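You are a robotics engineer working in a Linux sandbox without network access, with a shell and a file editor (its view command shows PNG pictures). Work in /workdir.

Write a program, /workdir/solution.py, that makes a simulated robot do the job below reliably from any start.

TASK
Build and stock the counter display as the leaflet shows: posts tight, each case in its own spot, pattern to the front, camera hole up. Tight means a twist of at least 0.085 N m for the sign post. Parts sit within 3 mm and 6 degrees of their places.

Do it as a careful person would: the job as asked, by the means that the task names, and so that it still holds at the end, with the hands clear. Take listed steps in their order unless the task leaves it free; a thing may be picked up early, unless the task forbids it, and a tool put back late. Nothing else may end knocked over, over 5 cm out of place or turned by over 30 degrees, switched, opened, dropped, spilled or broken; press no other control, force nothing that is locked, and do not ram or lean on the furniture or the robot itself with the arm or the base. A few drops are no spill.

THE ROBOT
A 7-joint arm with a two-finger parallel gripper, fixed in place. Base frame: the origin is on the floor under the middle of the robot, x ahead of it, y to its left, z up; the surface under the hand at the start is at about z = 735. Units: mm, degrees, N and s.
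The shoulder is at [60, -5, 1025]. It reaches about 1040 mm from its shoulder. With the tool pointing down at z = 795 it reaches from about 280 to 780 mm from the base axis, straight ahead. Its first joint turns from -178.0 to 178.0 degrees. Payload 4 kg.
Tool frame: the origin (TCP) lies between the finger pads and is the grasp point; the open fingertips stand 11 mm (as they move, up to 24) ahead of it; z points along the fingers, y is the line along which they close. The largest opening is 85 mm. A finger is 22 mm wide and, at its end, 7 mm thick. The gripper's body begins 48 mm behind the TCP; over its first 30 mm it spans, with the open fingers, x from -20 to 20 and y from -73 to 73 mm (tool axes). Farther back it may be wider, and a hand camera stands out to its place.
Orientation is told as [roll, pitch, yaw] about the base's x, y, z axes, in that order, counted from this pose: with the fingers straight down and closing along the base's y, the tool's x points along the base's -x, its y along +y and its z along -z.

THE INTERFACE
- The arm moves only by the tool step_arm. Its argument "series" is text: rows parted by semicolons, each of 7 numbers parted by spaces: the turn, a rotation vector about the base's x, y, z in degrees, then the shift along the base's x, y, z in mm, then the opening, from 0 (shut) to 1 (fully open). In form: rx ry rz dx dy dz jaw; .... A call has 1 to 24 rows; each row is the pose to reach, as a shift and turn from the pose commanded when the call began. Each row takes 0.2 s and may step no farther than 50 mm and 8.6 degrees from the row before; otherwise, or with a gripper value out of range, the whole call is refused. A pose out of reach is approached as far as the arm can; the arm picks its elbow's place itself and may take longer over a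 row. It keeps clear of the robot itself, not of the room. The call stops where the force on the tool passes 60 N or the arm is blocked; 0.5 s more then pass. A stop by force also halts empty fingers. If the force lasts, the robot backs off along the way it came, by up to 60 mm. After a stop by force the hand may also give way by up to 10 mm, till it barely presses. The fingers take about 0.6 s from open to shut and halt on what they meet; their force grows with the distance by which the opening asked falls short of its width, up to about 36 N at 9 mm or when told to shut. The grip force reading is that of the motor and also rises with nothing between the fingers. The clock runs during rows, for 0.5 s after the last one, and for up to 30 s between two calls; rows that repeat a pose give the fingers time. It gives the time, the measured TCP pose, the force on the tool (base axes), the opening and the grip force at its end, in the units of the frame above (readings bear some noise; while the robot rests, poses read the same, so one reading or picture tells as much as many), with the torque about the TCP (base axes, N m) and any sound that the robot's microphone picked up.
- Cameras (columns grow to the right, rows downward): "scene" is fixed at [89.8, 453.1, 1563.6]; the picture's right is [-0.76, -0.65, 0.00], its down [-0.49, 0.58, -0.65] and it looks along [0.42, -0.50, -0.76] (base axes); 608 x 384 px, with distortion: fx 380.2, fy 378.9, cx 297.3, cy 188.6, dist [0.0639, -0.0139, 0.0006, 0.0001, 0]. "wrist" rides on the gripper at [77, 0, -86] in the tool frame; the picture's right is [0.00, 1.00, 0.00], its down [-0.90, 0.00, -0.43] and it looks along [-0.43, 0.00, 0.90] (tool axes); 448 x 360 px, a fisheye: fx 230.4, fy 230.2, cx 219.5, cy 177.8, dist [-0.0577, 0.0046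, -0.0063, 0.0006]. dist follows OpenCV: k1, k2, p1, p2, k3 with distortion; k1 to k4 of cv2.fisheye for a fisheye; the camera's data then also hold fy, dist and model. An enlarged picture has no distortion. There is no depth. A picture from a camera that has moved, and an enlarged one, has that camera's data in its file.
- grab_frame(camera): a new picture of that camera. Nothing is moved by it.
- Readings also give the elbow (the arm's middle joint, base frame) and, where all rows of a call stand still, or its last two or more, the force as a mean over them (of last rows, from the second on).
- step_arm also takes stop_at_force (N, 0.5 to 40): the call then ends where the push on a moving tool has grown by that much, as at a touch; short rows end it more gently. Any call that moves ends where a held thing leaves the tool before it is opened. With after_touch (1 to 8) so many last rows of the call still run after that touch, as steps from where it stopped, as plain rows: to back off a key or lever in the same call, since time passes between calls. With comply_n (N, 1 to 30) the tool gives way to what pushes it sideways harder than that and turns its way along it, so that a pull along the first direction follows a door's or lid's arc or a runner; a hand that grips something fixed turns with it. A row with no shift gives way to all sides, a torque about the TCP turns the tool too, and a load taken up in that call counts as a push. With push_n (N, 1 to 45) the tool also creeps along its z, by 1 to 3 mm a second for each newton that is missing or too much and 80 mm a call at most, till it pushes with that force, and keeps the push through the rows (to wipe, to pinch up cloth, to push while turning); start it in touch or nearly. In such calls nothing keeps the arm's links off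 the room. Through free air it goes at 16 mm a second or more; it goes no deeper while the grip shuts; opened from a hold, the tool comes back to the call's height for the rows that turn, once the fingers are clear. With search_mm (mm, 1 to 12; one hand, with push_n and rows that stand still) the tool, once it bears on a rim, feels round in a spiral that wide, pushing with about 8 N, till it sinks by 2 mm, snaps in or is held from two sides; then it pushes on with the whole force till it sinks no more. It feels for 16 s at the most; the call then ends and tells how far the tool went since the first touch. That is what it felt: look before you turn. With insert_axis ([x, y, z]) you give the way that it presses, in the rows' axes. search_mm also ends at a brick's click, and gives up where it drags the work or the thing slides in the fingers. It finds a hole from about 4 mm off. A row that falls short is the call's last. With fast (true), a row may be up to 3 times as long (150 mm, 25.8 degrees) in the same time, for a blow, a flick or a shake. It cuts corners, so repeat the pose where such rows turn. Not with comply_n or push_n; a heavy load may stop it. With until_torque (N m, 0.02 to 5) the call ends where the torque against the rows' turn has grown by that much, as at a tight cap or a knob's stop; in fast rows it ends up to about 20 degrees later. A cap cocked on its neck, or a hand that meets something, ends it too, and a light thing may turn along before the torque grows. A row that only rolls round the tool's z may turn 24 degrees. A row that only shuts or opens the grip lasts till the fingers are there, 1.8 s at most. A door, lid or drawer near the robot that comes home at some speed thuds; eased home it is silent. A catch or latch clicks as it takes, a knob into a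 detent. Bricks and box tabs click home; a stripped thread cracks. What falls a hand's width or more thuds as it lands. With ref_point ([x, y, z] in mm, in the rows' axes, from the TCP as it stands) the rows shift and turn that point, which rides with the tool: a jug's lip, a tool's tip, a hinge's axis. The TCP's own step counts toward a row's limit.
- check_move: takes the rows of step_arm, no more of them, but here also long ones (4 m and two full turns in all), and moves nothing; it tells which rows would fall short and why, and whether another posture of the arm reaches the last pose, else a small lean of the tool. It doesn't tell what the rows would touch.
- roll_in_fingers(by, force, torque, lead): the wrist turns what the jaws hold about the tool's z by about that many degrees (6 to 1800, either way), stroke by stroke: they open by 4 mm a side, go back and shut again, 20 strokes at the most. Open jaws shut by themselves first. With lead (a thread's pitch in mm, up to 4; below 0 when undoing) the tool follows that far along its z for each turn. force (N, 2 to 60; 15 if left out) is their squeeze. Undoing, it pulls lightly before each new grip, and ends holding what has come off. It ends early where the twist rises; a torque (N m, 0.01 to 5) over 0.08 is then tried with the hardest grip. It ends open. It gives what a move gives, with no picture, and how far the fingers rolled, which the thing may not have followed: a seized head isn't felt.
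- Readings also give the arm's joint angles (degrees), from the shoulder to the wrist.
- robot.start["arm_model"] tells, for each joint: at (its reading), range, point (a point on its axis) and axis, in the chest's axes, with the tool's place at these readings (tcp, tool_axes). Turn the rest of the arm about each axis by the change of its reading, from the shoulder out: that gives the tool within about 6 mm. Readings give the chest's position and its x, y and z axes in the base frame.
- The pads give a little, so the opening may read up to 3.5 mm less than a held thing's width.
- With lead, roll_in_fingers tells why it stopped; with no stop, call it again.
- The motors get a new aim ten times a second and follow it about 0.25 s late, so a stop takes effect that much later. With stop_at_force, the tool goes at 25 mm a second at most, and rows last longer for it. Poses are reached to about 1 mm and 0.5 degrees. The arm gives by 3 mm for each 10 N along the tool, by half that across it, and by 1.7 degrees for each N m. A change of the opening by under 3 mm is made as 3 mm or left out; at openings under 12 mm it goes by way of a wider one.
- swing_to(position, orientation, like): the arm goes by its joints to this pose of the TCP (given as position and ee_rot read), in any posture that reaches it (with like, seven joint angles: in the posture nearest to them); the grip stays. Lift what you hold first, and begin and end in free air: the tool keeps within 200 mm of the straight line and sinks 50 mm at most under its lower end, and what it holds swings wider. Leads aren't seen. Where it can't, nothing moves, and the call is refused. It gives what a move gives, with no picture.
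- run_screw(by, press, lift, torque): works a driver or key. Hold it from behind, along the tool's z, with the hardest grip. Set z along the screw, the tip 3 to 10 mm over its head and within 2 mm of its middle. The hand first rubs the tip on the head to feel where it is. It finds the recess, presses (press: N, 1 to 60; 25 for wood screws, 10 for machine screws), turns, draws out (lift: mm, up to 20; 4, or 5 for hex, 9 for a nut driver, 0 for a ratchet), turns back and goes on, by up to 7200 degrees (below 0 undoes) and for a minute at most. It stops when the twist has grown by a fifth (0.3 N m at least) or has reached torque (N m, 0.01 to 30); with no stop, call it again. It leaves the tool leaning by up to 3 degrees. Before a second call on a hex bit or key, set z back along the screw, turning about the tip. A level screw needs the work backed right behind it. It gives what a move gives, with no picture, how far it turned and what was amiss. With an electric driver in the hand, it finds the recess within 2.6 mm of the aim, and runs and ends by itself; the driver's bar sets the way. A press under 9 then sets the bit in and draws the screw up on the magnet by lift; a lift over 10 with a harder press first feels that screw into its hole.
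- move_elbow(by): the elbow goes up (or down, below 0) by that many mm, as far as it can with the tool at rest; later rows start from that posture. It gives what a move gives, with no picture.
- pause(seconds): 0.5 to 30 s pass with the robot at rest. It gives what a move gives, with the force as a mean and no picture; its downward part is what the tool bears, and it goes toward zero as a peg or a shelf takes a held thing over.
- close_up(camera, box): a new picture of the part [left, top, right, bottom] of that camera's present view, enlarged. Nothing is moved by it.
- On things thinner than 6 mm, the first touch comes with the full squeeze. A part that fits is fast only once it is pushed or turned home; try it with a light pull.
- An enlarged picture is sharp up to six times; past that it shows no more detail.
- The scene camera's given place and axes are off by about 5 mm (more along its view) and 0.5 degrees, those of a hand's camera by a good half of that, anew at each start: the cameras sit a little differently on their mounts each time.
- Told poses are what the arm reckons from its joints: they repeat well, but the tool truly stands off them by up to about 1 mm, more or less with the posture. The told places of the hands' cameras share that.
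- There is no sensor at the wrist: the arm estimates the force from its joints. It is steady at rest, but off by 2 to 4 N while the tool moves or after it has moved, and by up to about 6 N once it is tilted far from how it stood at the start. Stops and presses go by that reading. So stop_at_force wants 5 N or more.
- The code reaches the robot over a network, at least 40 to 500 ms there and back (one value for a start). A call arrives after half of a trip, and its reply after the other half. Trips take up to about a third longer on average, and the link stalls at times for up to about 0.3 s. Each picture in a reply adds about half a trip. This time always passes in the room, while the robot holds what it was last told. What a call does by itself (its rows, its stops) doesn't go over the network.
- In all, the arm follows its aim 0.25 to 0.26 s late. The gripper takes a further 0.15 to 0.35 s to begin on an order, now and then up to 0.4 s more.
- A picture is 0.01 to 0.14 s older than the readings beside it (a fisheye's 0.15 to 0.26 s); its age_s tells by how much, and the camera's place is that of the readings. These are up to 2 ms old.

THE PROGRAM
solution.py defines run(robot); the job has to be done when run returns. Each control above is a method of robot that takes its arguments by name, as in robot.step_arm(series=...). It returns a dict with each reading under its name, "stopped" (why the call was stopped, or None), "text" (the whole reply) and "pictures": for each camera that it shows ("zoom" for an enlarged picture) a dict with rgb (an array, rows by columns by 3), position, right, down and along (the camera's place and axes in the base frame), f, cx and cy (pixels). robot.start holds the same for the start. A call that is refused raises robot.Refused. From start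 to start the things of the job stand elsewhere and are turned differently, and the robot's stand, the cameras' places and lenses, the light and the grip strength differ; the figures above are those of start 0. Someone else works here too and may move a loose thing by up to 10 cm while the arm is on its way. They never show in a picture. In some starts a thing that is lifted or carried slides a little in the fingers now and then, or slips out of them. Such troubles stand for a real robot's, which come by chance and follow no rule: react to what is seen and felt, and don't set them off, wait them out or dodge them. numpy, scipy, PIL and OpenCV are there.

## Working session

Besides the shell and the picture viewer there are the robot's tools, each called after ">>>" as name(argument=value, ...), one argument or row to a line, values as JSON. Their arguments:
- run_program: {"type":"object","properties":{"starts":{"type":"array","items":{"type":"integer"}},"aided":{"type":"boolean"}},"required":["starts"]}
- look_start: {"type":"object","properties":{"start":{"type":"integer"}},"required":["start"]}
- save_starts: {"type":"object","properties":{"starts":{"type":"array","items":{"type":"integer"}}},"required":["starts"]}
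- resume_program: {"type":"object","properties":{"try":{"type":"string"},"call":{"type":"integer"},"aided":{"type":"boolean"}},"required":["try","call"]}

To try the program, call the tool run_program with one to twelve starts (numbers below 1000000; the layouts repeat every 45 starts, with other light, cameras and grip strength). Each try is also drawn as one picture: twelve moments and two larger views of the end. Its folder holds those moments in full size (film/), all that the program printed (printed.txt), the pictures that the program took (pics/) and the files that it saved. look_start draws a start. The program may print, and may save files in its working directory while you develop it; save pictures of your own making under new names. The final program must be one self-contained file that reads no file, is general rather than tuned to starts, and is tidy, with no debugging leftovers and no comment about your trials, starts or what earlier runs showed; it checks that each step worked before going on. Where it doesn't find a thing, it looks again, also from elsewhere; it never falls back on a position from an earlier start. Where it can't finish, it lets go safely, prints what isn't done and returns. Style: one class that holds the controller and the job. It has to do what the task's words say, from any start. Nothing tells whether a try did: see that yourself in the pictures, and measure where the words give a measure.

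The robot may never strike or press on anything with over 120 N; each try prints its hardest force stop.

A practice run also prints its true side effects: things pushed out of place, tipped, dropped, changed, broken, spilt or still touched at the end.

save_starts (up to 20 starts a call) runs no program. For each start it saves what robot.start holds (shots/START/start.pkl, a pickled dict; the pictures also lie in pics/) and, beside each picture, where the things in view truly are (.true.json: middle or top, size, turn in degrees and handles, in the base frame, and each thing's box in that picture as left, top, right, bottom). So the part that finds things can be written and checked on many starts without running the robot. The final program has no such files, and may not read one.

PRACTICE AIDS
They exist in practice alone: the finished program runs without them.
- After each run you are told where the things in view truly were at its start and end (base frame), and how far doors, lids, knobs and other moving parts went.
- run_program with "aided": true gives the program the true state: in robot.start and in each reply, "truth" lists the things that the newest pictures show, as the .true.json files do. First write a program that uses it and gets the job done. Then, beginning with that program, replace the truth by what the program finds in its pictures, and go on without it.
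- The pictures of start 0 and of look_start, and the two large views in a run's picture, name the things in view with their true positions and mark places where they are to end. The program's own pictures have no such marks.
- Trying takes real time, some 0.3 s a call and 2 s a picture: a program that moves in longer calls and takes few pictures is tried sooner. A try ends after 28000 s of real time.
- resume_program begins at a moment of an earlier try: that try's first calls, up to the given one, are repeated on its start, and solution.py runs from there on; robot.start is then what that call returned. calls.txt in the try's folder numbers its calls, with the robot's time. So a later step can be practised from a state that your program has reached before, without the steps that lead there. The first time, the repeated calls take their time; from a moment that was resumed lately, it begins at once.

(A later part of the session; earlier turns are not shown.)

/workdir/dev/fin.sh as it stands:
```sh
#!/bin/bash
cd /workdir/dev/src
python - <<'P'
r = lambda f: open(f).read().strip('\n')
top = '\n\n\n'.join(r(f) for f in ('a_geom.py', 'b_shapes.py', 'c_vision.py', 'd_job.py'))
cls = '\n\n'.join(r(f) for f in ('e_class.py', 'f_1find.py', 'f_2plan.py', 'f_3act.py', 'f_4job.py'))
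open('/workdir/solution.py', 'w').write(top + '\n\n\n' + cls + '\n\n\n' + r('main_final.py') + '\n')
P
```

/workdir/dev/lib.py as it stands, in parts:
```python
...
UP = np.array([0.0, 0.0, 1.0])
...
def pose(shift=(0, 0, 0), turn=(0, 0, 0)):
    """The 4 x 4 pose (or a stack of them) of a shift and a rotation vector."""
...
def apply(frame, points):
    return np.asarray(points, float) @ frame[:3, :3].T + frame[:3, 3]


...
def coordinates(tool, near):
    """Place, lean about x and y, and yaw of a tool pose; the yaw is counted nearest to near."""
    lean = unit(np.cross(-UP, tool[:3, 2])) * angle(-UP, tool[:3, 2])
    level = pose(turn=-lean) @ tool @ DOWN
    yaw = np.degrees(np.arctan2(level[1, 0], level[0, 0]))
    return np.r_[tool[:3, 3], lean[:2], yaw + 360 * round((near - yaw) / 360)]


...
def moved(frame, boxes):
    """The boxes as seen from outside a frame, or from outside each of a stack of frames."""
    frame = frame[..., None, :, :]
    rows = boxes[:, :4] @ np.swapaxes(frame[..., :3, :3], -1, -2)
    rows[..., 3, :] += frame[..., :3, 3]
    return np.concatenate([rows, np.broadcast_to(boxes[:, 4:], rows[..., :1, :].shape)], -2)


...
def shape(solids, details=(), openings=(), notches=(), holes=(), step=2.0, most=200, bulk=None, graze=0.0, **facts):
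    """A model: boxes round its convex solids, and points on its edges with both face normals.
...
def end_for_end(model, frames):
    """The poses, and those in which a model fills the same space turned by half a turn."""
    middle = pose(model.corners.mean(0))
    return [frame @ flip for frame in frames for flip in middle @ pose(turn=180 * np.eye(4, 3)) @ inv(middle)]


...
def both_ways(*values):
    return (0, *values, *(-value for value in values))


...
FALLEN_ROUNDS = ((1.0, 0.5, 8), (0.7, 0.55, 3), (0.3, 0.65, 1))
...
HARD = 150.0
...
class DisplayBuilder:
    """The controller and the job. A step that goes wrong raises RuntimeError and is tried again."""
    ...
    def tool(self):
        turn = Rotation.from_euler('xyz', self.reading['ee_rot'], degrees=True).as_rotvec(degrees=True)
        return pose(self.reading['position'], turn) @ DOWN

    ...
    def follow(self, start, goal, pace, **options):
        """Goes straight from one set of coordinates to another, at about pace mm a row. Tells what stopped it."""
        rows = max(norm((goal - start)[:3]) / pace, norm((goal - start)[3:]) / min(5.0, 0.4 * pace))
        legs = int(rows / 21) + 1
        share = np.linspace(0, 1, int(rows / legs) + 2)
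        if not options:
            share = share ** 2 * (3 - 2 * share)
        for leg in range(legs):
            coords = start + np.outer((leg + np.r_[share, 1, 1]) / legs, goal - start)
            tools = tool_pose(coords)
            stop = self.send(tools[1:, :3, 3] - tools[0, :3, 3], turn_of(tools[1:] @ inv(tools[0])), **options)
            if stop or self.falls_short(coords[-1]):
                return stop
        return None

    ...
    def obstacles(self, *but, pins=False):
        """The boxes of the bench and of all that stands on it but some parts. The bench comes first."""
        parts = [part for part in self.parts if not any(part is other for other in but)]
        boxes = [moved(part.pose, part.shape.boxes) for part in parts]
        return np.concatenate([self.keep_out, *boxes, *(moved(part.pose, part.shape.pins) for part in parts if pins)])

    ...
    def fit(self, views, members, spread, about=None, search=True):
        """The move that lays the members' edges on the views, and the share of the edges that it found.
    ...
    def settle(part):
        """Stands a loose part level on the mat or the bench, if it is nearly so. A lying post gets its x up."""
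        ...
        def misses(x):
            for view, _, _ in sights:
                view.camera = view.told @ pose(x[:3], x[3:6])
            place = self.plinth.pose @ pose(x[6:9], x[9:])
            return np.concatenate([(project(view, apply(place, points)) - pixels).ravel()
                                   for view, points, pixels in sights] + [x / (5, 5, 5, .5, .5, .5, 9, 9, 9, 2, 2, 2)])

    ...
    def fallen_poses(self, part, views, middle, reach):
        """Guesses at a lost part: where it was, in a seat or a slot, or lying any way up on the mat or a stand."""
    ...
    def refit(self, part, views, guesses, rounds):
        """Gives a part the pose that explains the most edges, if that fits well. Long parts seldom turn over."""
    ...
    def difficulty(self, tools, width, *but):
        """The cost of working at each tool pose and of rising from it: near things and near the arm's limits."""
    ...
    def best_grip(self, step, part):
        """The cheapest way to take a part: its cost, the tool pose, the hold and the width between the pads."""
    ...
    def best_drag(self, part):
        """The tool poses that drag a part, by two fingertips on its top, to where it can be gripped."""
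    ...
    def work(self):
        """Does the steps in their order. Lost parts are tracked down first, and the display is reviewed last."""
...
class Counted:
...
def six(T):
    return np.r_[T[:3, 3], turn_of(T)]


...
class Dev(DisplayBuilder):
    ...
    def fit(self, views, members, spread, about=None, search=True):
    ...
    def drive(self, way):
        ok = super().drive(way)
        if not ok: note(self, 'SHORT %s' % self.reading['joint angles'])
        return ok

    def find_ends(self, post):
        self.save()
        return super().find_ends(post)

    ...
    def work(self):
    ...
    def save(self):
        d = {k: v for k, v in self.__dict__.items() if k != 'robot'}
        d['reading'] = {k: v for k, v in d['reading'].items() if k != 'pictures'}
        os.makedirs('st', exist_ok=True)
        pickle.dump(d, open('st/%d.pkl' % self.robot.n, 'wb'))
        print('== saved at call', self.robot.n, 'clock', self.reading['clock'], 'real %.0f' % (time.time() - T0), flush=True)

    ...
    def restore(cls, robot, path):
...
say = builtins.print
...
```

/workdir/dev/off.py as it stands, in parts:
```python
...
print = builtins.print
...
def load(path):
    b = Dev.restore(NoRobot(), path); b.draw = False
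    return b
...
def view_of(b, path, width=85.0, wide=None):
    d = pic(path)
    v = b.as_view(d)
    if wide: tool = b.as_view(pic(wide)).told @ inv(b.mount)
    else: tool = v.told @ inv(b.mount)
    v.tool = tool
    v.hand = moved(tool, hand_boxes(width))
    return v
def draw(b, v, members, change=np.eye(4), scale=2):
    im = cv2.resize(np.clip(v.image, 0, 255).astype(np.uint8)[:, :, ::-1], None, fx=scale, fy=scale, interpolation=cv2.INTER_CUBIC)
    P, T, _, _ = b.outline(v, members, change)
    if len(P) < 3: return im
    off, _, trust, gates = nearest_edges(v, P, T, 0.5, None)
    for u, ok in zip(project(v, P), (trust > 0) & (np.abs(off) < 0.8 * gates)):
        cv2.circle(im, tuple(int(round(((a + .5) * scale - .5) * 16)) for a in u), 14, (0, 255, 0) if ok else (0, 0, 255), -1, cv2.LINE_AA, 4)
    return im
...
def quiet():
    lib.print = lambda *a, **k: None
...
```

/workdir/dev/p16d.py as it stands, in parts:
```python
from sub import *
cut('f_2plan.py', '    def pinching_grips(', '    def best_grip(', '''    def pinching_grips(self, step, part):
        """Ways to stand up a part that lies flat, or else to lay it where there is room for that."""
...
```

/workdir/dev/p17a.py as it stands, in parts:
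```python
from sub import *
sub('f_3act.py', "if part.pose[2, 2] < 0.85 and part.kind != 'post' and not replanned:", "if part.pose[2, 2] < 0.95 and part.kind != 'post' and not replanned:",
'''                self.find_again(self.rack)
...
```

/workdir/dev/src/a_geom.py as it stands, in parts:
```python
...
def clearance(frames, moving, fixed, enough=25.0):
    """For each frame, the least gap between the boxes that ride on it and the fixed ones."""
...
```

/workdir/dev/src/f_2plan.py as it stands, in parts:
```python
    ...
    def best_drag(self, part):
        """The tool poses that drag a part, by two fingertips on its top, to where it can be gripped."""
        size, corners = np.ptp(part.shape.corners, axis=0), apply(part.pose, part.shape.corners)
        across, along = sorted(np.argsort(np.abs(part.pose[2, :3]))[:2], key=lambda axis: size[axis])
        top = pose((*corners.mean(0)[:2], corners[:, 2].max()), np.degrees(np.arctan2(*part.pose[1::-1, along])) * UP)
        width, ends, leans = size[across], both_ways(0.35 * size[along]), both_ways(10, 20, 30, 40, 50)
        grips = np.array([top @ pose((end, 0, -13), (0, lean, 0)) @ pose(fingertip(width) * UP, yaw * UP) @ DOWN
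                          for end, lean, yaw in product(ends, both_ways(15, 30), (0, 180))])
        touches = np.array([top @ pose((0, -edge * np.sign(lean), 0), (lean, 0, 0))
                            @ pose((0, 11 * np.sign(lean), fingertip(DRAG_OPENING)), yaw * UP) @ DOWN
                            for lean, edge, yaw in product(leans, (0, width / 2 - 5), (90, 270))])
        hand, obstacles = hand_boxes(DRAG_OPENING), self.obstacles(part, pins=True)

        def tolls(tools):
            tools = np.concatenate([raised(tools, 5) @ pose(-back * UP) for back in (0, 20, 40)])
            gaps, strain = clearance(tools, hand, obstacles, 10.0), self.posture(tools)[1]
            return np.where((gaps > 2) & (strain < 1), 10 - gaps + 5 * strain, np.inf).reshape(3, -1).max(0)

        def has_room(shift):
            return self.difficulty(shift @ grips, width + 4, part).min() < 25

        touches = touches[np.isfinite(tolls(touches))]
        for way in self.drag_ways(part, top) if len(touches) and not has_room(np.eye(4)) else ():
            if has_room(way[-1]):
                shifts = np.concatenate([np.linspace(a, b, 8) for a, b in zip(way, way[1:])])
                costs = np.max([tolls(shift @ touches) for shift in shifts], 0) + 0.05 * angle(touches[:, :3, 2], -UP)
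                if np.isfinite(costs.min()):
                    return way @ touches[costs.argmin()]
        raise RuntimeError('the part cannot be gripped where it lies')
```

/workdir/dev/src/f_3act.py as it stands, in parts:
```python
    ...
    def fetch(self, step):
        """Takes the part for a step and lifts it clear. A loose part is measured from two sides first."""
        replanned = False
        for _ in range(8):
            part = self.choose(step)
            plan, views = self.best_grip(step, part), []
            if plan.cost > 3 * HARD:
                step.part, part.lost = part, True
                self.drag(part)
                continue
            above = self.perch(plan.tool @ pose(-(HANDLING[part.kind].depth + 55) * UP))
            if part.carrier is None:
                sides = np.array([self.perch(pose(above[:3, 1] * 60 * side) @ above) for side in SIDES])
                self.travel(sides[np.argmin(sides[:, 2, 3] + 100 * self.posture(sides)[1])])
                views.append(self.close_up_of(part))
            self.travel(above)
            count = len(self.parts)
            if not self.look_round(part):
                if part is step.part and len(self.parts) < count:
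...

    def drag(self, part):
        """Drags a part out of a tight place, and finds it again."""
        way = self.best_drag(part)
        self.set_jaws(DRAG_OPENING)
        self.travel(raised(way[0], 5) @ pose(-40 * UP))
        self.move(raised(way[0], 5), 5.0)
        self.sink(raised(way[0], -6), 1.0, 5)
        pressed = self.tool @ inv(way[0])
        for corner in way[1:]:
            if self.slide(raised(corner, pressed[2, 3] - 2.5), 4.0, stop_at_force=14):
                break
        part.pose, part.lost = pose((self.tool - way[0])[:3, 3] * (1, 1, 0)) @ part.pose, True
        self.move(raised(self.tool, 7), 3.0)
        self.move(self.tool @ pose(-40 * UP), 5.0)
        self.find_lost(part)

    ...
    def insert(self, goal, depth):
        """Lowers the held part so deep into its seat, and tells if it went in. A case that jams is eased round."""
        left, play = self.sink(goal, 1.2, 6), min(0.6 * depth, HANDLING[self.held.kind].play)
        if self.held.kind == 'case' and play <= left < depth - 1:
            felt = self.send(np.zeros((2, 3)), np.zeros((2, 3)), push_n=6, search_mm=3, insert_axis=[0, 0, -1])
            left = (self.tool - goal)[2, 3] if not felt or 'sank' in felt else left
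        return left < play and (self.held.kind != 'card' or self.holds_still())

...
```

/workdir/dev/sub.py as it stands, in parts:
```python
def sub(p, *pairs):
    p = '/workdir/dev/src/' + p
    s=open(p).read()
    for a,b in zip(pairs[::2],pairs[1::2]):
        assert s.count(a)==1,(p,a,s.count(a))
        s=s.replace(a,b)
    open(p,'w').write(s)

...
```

```bash
cd /workdir/dev; ls ../runs/071_start131/st; cat > t78.py <<'E'
from off import *
import time
quiet()
fs=sorted(glob.glob('/workdir/runs/071_start131/st/*.pkl'), key=lambda f:int(os.path.basename(f)[:-4]))
b=[x for x in map(load,fs) if x.steps[0].done and not x.steps[1].done][0]
post=[p for p in b.parts if p.kind=='post' and p.carrier is b.tray][0]
views=[view_of(b,f'/workdir/runs/070_start131/pics/{n}_zoom.png') for n in (124,125,128,129)]
post.carrier=None
wide=[view_of(b,f'/workdir/runs/070_start131/pics/{n}_zoom.png') for n in (118,121)]
mid=np.array([500,-370,757.])
print(b.refit(post,wide,b.fallen_poses(post,wide,mid,190),FALLEN_ROUNDS), six(post.pose))
g=end_for_end(post.shape,[post.pose@pose(a*UP) for a in both_ways(14,28)])
ok=b.refit(post,views,g,FALLEN_ROUNDS[1:]); b.settle(post)
print(ok, six(post.pose), 'in tray', apply(inv(b.tray.pose)@post.pose,[(0,0,0),(0,0,235)]).round(1), six(b.tray.pose))
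b.misses=[]
for k in range(4):
    plan=b.best_grip(b.steps[1],post)
    print(round(plan.cost), plan.parks, coordinates(inv(b.tray.pose)@plan.tool,0).round(), b.difficulty(plan.tool[None],plan.width+4,post)); b.misses.append(plan.tool)
t=time.time()
try:
    way=b.best_drag(post); print([six(inv(b.tray.pose)@w) for w in way])
except RuntimeError as e: print(e)
print(time.time()-t)
pickle.dump(post.pose,open('/workdir/tmp/post131.pkl','wb'))
E
python t78.py
```

```text
102.pkl
112.pkl
31.pkl
66.pkl
False [ 496.02 -371.42  755.86   -0.     -0.    -90.05]
False [ 496.02 -371.42  755.86   -0.     -0.    -90.05] in tray [[-20.  60.  -0.]
 [-20.  60. 235.]] [ 436.   -391.37  755.86   -0.     -0.    -90.05]
1 False [-20.  60. 223.   0.   0. 180.] [0.]
1 False [-20.  60. 223.   0.   0. 150.] [0.]
1 False [ -20.   60.  223.    0.    0. -150.] [0.]
1 False [-20.  60. 223.   0.   0. 120.] [0.]
the part cannot be gripped where it lies
0.020850181579589844
```

```bash
cd /workdir/dev; python - <<'E'
s=open('t78.py').read()
s=s.replace("mid=np.array", "for v in wide+views: v.hand=moved(pose((0,0,3000)),v.hand)\nmid=np.array")
s=s.replace("b.misses=[]\n","""if not ok:
    def hit(v,u,z):
        d=v.camera[:3,:3]@np.r_[(np.array(u)*v.image.shape[1]/250-v.centre)/v.focal,1]; return v.camera[:3,3]+d*(z-v.camera[2,3])/d[2]
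    print(hit(views[0],(140,105),742), hit(views[2],(168,175),742), hit(views[3],(140,150),742))
b.misses=[]
""")
open('t78.py','w').write(s)
E
python t78.py
```

```text
False [ 496.02 -371.42  755.86   -0.     -0.    -90.05]
False [ 496.02 -371.42  755.86   -0.     -0.    -90.05] in tray [[-20.  60.  -0.]
 [-20.  60. 235.]] [ 436.   -391.37  755.86   -0.     -0.    -90.05]
[ 571.98 -314.72  742.  ] [ 572.68 -318.97  742.  ] [ 582.93 -575.61  742.  ]
1 False [-20.  60. 223.   0.   0. 180.] [0.]
1 False [-20.  60. 223.   0.   0. 150.] [0.]
1 False [ -20.   60.  223.    0.    0. -150.] [0.]
1 False [-20.  60. 223.   0.   0. 120.] [0.]
the part cannot be gripped where it lies
0.0223233699798584
```

```bash
cd /workdir/dev; cat > t79.py <<'E'
from off import *
import time
quiet()
fs=sorted(glob.glob('/workdir/runs/071_start131/st/*.pkl'), key=lambda f:int(os.path.basename(f)[:-4]))
b=[x for x in map(load,fs) if x.steps[0].done and not x.steps[1].done][0]
post=[p for p in b.parts if p.kind=='post' and p.carrier is b.tray][0]
views=[view_of(b,f'/workdir/runs/070_start131/pics/{n}_zoom.png') for n in (124,125,128,129)]
post.carrier=None
for v in views: v.hand=moved(pose((0,0,3000)),v.hand)
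post.pose=pose((572,-317,743),2.3*UP)@pose(turn=(90,0,0))
ch,sh=b.fit(views,[post],(3,3,3,1,1,.1),about=post.pose@pose(120*UP)); post.pose=ch@post.pose; b.settle(post)
print(sh, 'in tray', apply(inv(b.tray.pose)@post.pose,[(0,0,0),(0,0,235)]).round(1), apply(post.pose,[(0,0,0),(0,0,235)]).round(1))
print('clear', clearance(post.pose[None],post.shape.boxes,b.obstacles(post)[1:]))
cv2.imwrite('/workdir/tmp/m.png',np.hstack([cv2.resize(draw(b,v,[post]),(330,330)) for v in views]))
b.misses=[]
for k in range(4):
    plan=b.best_grip(b.steps[1],post)
    print(round(plan.cost), plan.parks, coordinates(inv(b.tray.pose)@plan.tool,0).round(), b.difficulty(plan.tool[None],plan.width+4,post)); b.misses.append(plan.tool)
t=time.time()
try:
    way=b.best_drag(post); print([coordinates(inv(b.tray.pose)@w,0).round() for w in way])
except RuntimeError as e: print(e)
print(time.time()-t)
pickle.dump(post.pose,open('/workdir/tmp/post131.pkl','wb'))
E
python t79.py; grep -n "def lowest" -A5 src/*.py; grep -n "MAT\b.*=" src/a_geom.py src/b_shapes.py
```

```text
0.833092557045189 in tray [[-73.4 135.7 -15.1]
 [161.4 145.6 -12.5]] [[ 571.8 -318.1  740.8]
 [ 581.4 -552.9  743.3]]
clear [-0.59]
358 True [  21.  127.    9.   30.    1. -178.] [53.14]
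366 True [ 16. 127.  11.  31. -12.   6.] [57.1]
366 True [  16.  127.   11.   31.  -12. -174.] [57.1]
398 True [  21.  127.    9.   30.    1. -178.] [53.14]
[array([ 55., 141.,  19.,   0.,   0.,  92.]), array([ 55., 123.,  19.,   0.,   0.,  90.]), array([ 55., 123.,  19.,   0.,   0.,  90.])]
0.7831487655639648
src/a_geom.py:97:def lowest(frames, boxes):
src/a_geom.py-98-    """For each frame, the height of the lowest corner of the boxes that ride on it."""
src/a_geom.py-99-    riding = moved(frames, boxes)
src/a_geom.py-100-    return (riding[..., 3, 2] - dot(np.abs(riding[..., :3, 2]), riding[..., 4, :])).min(-1)
src/a_geom.py-101-
src/a_geom.py-102-
src/a_geom.py:26:BENCH, MAT = 735.0, 741.0
```

View /workdir/tmp/m.png

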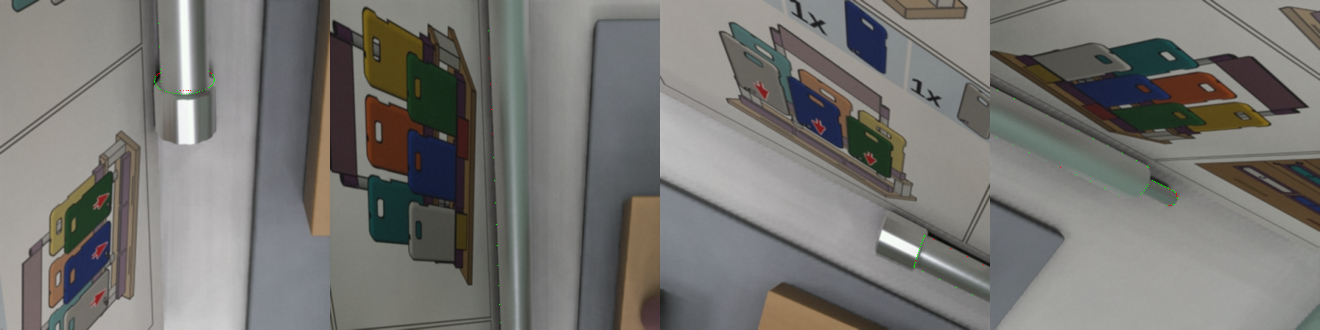

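```bash
cd /workdir; cp dev/solution_v070.py solution.py; cmp solution.py runs/070_start162/solution.py && echo same; grep -n "def shape" -A28 dev/src/b_shapes.py; grep -n "def hand_boxes" -A26 dev/src/*.py | cut -d- -f2- | cut -c1-150
```

```text
same
51:def shape(solids, details=(), openings=(), notches=(), holes=(), step=2.0, most=200, bulk=None, graze=0.0, **facts):
52-    """A model: boxes round its convex solids, and points on its edges with both face normals.
53-
54-    Holes go through a thin wall along y. Their normals are short, so that they count only when seen squarely.
55-    """
56-    edges = [edge for points in (*solids, *details) for edge in solid_edges(points)]
57-    for loop in (*openings, *notches):
58-        face = unit(np.cross(loop[1] - loop[0], loop[2] - loop[1]))
59-        edges += [(a, b, face, face) for a, b in zip(loop, np.roll(loop, 1, 0))]
60-    for loop in holes:
61-        edges += [(a, b, 1.4 * GRAZE * AXES[1], -1.4 * GRAZE * AXES[1]) for a, b in zip(loop, np.roll(loop, 1, 0))]
62-    samples, lines, owed = [], [], 0.0
63-    for line, (a, b, one, other) in enumerate(edges):
64-        count, owed = divmod(owed + min(norm(b - a) / step, most), 1)
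65-        samples += [(a + (b - a) * (k + 0.5) / count, unit(b - a), one, other) for k in range(int(count))]
66-        lines += [line] * int(count)
67-    samples, lines = np.array(samples), np.array(lines)
68-    for x, _, z in (loop.T for loop in notches):
69-        points = samples[:, 0]
70-        cut = (np.abs(points[:, :2] - (x[0], 5.7)).max(1) < 0.1) & (z.min() < points[:, 2]) & (points[:, 2] < z.max())
71-        samples, lines = samples[~cut], lines[~cut]
72-    solids = solids if bulk is None else [*solids, bulk]
73-    boxes = np.array([box(points.min(0), points.max(0)) for points in (*solids, *details)])
74-    every = np.vstack(solids)
75-    corners = np.array(list(product(*zip(every.min(0), every.max(0)))))
76-    return SimpleNamespace(edges=samples, lines=lines, boxes=boxes[:len(solids)], pins=boxes[len(solids):],
77-                           corners=corners, step=step, graze=graze, **facts)
78-
79-
dev/src/a_geom.py:151:def hand_boxes(opening):
152-    """The gripper, its camera and the wrist in the tool frame."""
153-    pad, tip = opening / 2, fingertip(opening)
154-    knuckle = (pad + 25.2, tip - 50.5)
155-    crank = (np.interp(opening, (0, 12, 24, 85), (55, 57.5, 59.5, 62)),
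156-             np.interp(opening, (0, 12, 24, 85), (-63, -66, -70, -87)))
157-    finger = np.array([box((-11, pad, tip - 37.5), (11, pad + 7, tip)),
158-                       box((-7.5, pad + 7, tip - 46), (7.5, pad + 13.3, tip - 6.5)),
159-                       link((pad + 8, tip - 38), knuckle, 13), link(knuckle, crank, 13),
160-                       link(crank, (30.6, -93), 17.5), link((13.2, -77.5), (pad + 7.5, tip - 44), 19.5)])
161-    body = [box((-14, -28, -70), (14, 28, -48)), box((-26, -42, -102), (26, 42, -70)),
162-            box((-52, -17, -120), (0, 17, -84)), box((0, -15, -130), (55, 15, -98)),
163-            box((62, -14, -120), (98, 14, -82)), box((0, -47, -180), (77, 47, -142))]
164-    return np.array([*finger, *moved(pose(turn=(0, 0, 180)), finger), *body,
165-                     *drum(38, -142, -100), *drum(46, -260, -142), box((-60, -60, -360), (60, 60, -260))])
166-
167-
```

```bash
cd /workdir/dev; python - <<'E'
from sub import *
sub('f_3act.py', '''            if plan.cost > 3 * HARD:
                step.part, part.lost = part, True
                self.drag(part)
                continue
''', '''            way = self.best_drag(part) if plan.cost > 3 * HARD or plan.parks and self.misses else None
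            if way is not None or plan.cost > 3 * HARD:
                step.part, part.lost = part, True
                self.drag(part, way)
                continue
''', '''    def drag(self, part):
        """Drags a part out of a tight place, and finds it again."""
        way = self.best_drag(part)
''', '''    def drag(self, part, way):
        """Drags a part out of a tight place, and finds it again."""
        if way is None:
            raise RuntimeError('the part cannot be gripped where it lies')
''')
sub('f_2plan.py', '''        raise RuntimeError('the part cannot be gripped where it lies')''', '''        return None''',
'''to where it can be gripped."""''', '''to where it can be gripped, or None."""''')
E
cat > src/main_x.py <<'E'


def run(robot):
    b = Dev.restore(Counted(robot, 104), '/workdir/runs/071_start131/st/66.pkl')
    b.reading = robot.start; b.opening = 85.0; b.draw = False
    step = b.steps[1]
    step.part = [p for p in b.parts if p.kind == 'post' and p.carrier is b.tray][0]
    step.part.carrier = None; step.part.pose = pickle.load(open('/workdir/tmp/post131.pkl', 'rb')); step.tries = 6
    for other in b.steps[2:]:
        other.tries = 0
    b.reviewed = True
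    try:
        DisplayBuilder.work(b)
    except Exception as e:
        say('crashed at call', b.robot.n, repr(e)); print(traceback.format_exc())
    b.save()
    say('done:', [s.done for s in b.steps[:2]], 'calls', b.robot.n)
E
python - <<'E'
import sys; sys.path.insert(0,'/workdir/dev')
from off import *
b=load('/workdir/runs/071_start131/st/66.pkl'); print([s.done for s in b.steps[:2]], b.held)
E
./mk.sh main_x.py
```

```text
[True, False] None
```

>>> resume_program(
  try="070_start131",
  call=104,
  aided=true,
)

```text
start 131: the program ran to its end; ended at 965 s after 231 calls; force stops 0; side effects: none; picture: runs/072_start131/film.png
truly, at the start (base frame, mm): display plinth middle [425.0, -95.0, 756.0], turned -90.0 degrees; white riser middle [224.0, -275.0, 774.0], turned 4.0 degrees; white riser middle [243.0, -405.0, 774.0], turned -125.0 degrees; display shelf middle [270.0, -95.0, 749.0], turned -90.0 degrees; header sign middle [435.0, -450.0, 782.0], turned 0.0 degrees; yellow price card middle [360.0, -335.0, 770.0], turned -90.0 degrees; red offer card middle [410.0, -335.0, 770.0], turned -90.0 degrees; purple case holder middle [255.0, 145.0, 754.0], turned -90.0 degrees; teal wave phone case middle [403.0, 280.0, 822.0], turned -90.0 degrees; purple case holder middle [305.0, 145.0, 754.0], turned -90.0 degrees; orange dotted phone case middle [253.0, 280.0, 822.0], turned -90.0 degrees; purple case holder middle [355.0, 145.0, 754.0], turned -90.0 degrees; yellow star phone case middle [453.0, 280.0, 822.0], turned -90.0 degrees; purple case holder middle [429.0, 139.0, 754.0], turned 175.0 degrees; white heart phone case middle [303.0, 280.0, 822.0], turned -90.0 degrees; purple case holder middle [589.0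, 73.0, 751.0], turned 7.0 degrees
truly, at the end (base frame, mm): display plinth middle [426.0, -94.0, 756.0], turned -90.0 degrees; white riser middle [224.0, -275.0, 774.0], turned 4.0 degrees; white riser middle [243.0, -405.0, 774.0], turned -125.0 degrees; display shelf middle [270.0, -95.0, 749.0], turned -90.0 degrees; header sign middle [435.0, -450.0, 782.0], turned 0.0 degrees; yellow price card middle [360.0, -335.0, 770.0], turned -90.0 degrees; red offer card middle [410.0, -335.0, 770.0], turned -90.0 degrees; purple case holder middle [255.0, 145.0, 754.0], turned -90.0 degrees; teal wave phone case middle [403.0, 280.0, 822.0], turned -90.0 degrees; purple case holder middle [305.0, 145.0, 754.0], turned -90.0 degrees; orange dotted phone case middle [253.0, 280.0, 822.0], turned -90.0 degrees; purple case holder middle [355.0, 145.0, 754.0], turned -90.0 degrees; yellow star phone case middle [453.0, 280.0, 822.0], turned -90.0 degrees; purple case holder middle [429.0, 139.0, 754.0], turned 175.0 degrees; white heart phone case middle [303.0, 280.0, 822.0], turned -90.0 degrees; purple case holder middle [589.0, 73.0, 751.0], turned 7.0 degrees
1 post [116] cost 357 parks [122] caught 6 post: the fingers met something
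1 post [132] caught 4 [159] found [224. 135. -14.] up [ 1. -0.  0.] [165] caught 4 [180] found [224. 136.   0.] up [ 1.    0.   -0.06] post: the part could not be taken
1 post [219] cost 272 parks post: the fingers did not close on the part
1 post post: the part was not seen from close by
1 post [254] found [225. 132. -12.] up [ 1.   -0.   -0.02]
1 post [277] found [232. 131. -16.] up [1.   0.   0.01] [282] caught 4 [296] found [238. 131. -17.] up [1.   0.   0.01] [301] cost 281 parks post: the fingers met something
1 post [321] cost 281 parks post: the fingers did not close on the part
done: [True, False] calls 335
```

```bash
cd /workdir/dev; rm -rf src; cp -r src_bak17 src; ./fin.sh; cd ..; cmp solution.py runs/070_start162/solution.py && echo "solution.py is the tested file"; python - <<'E'
import cv2, glob, numpy as np
ims=[]
for k in (131,132,133,134,135,136,137,138,139,162):
    f=sorted(glob.glob(f'/workdir/runs/070_start{k}/film/*.png'))[-1]
    im=cv2.imread(f); h,w=im.shape[:2]
    im=cv2.resize(im[:int(h*.85), int(w*.15):int(w*.8)],(380,315),interpolation=cv2.INTER_CUBIC)
    cv2.putText(im,str(k),(5,20),0,0.7,(0,0,255),2); ims.append(im)
ims+= [0*ims[0]]*2
cv2.imwrite('/workdir/tmp/m.png',np.vstack([np.hstack(ims[i:i+4]) for i in (0,4,8)]))
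E
```

```text
solution.py is the tested file
```

View /workdir/tmp/m.png

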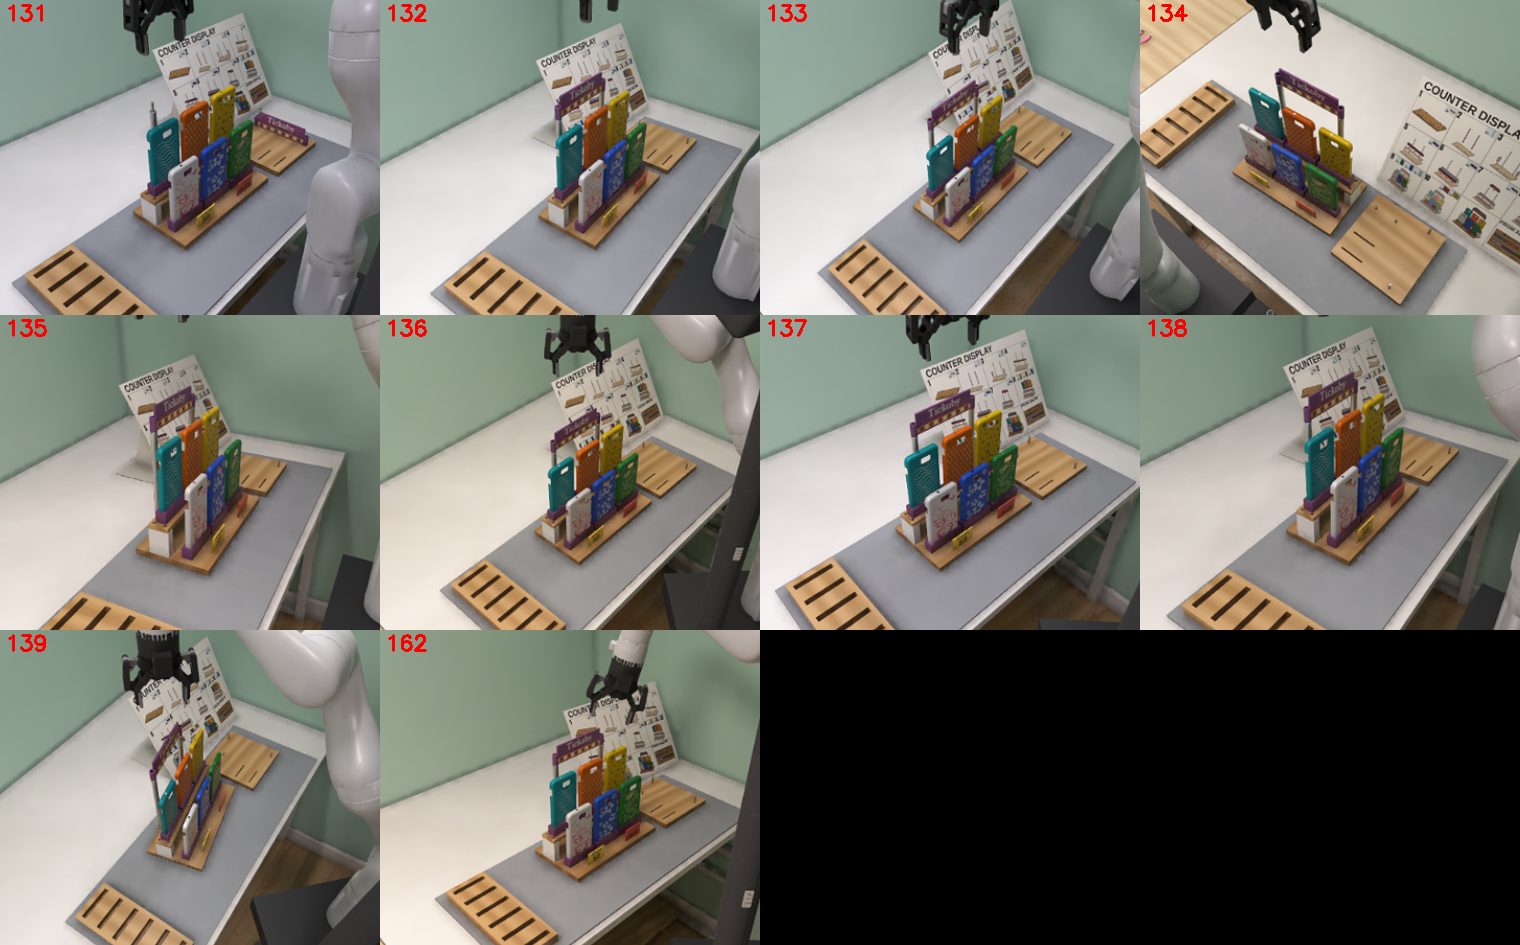

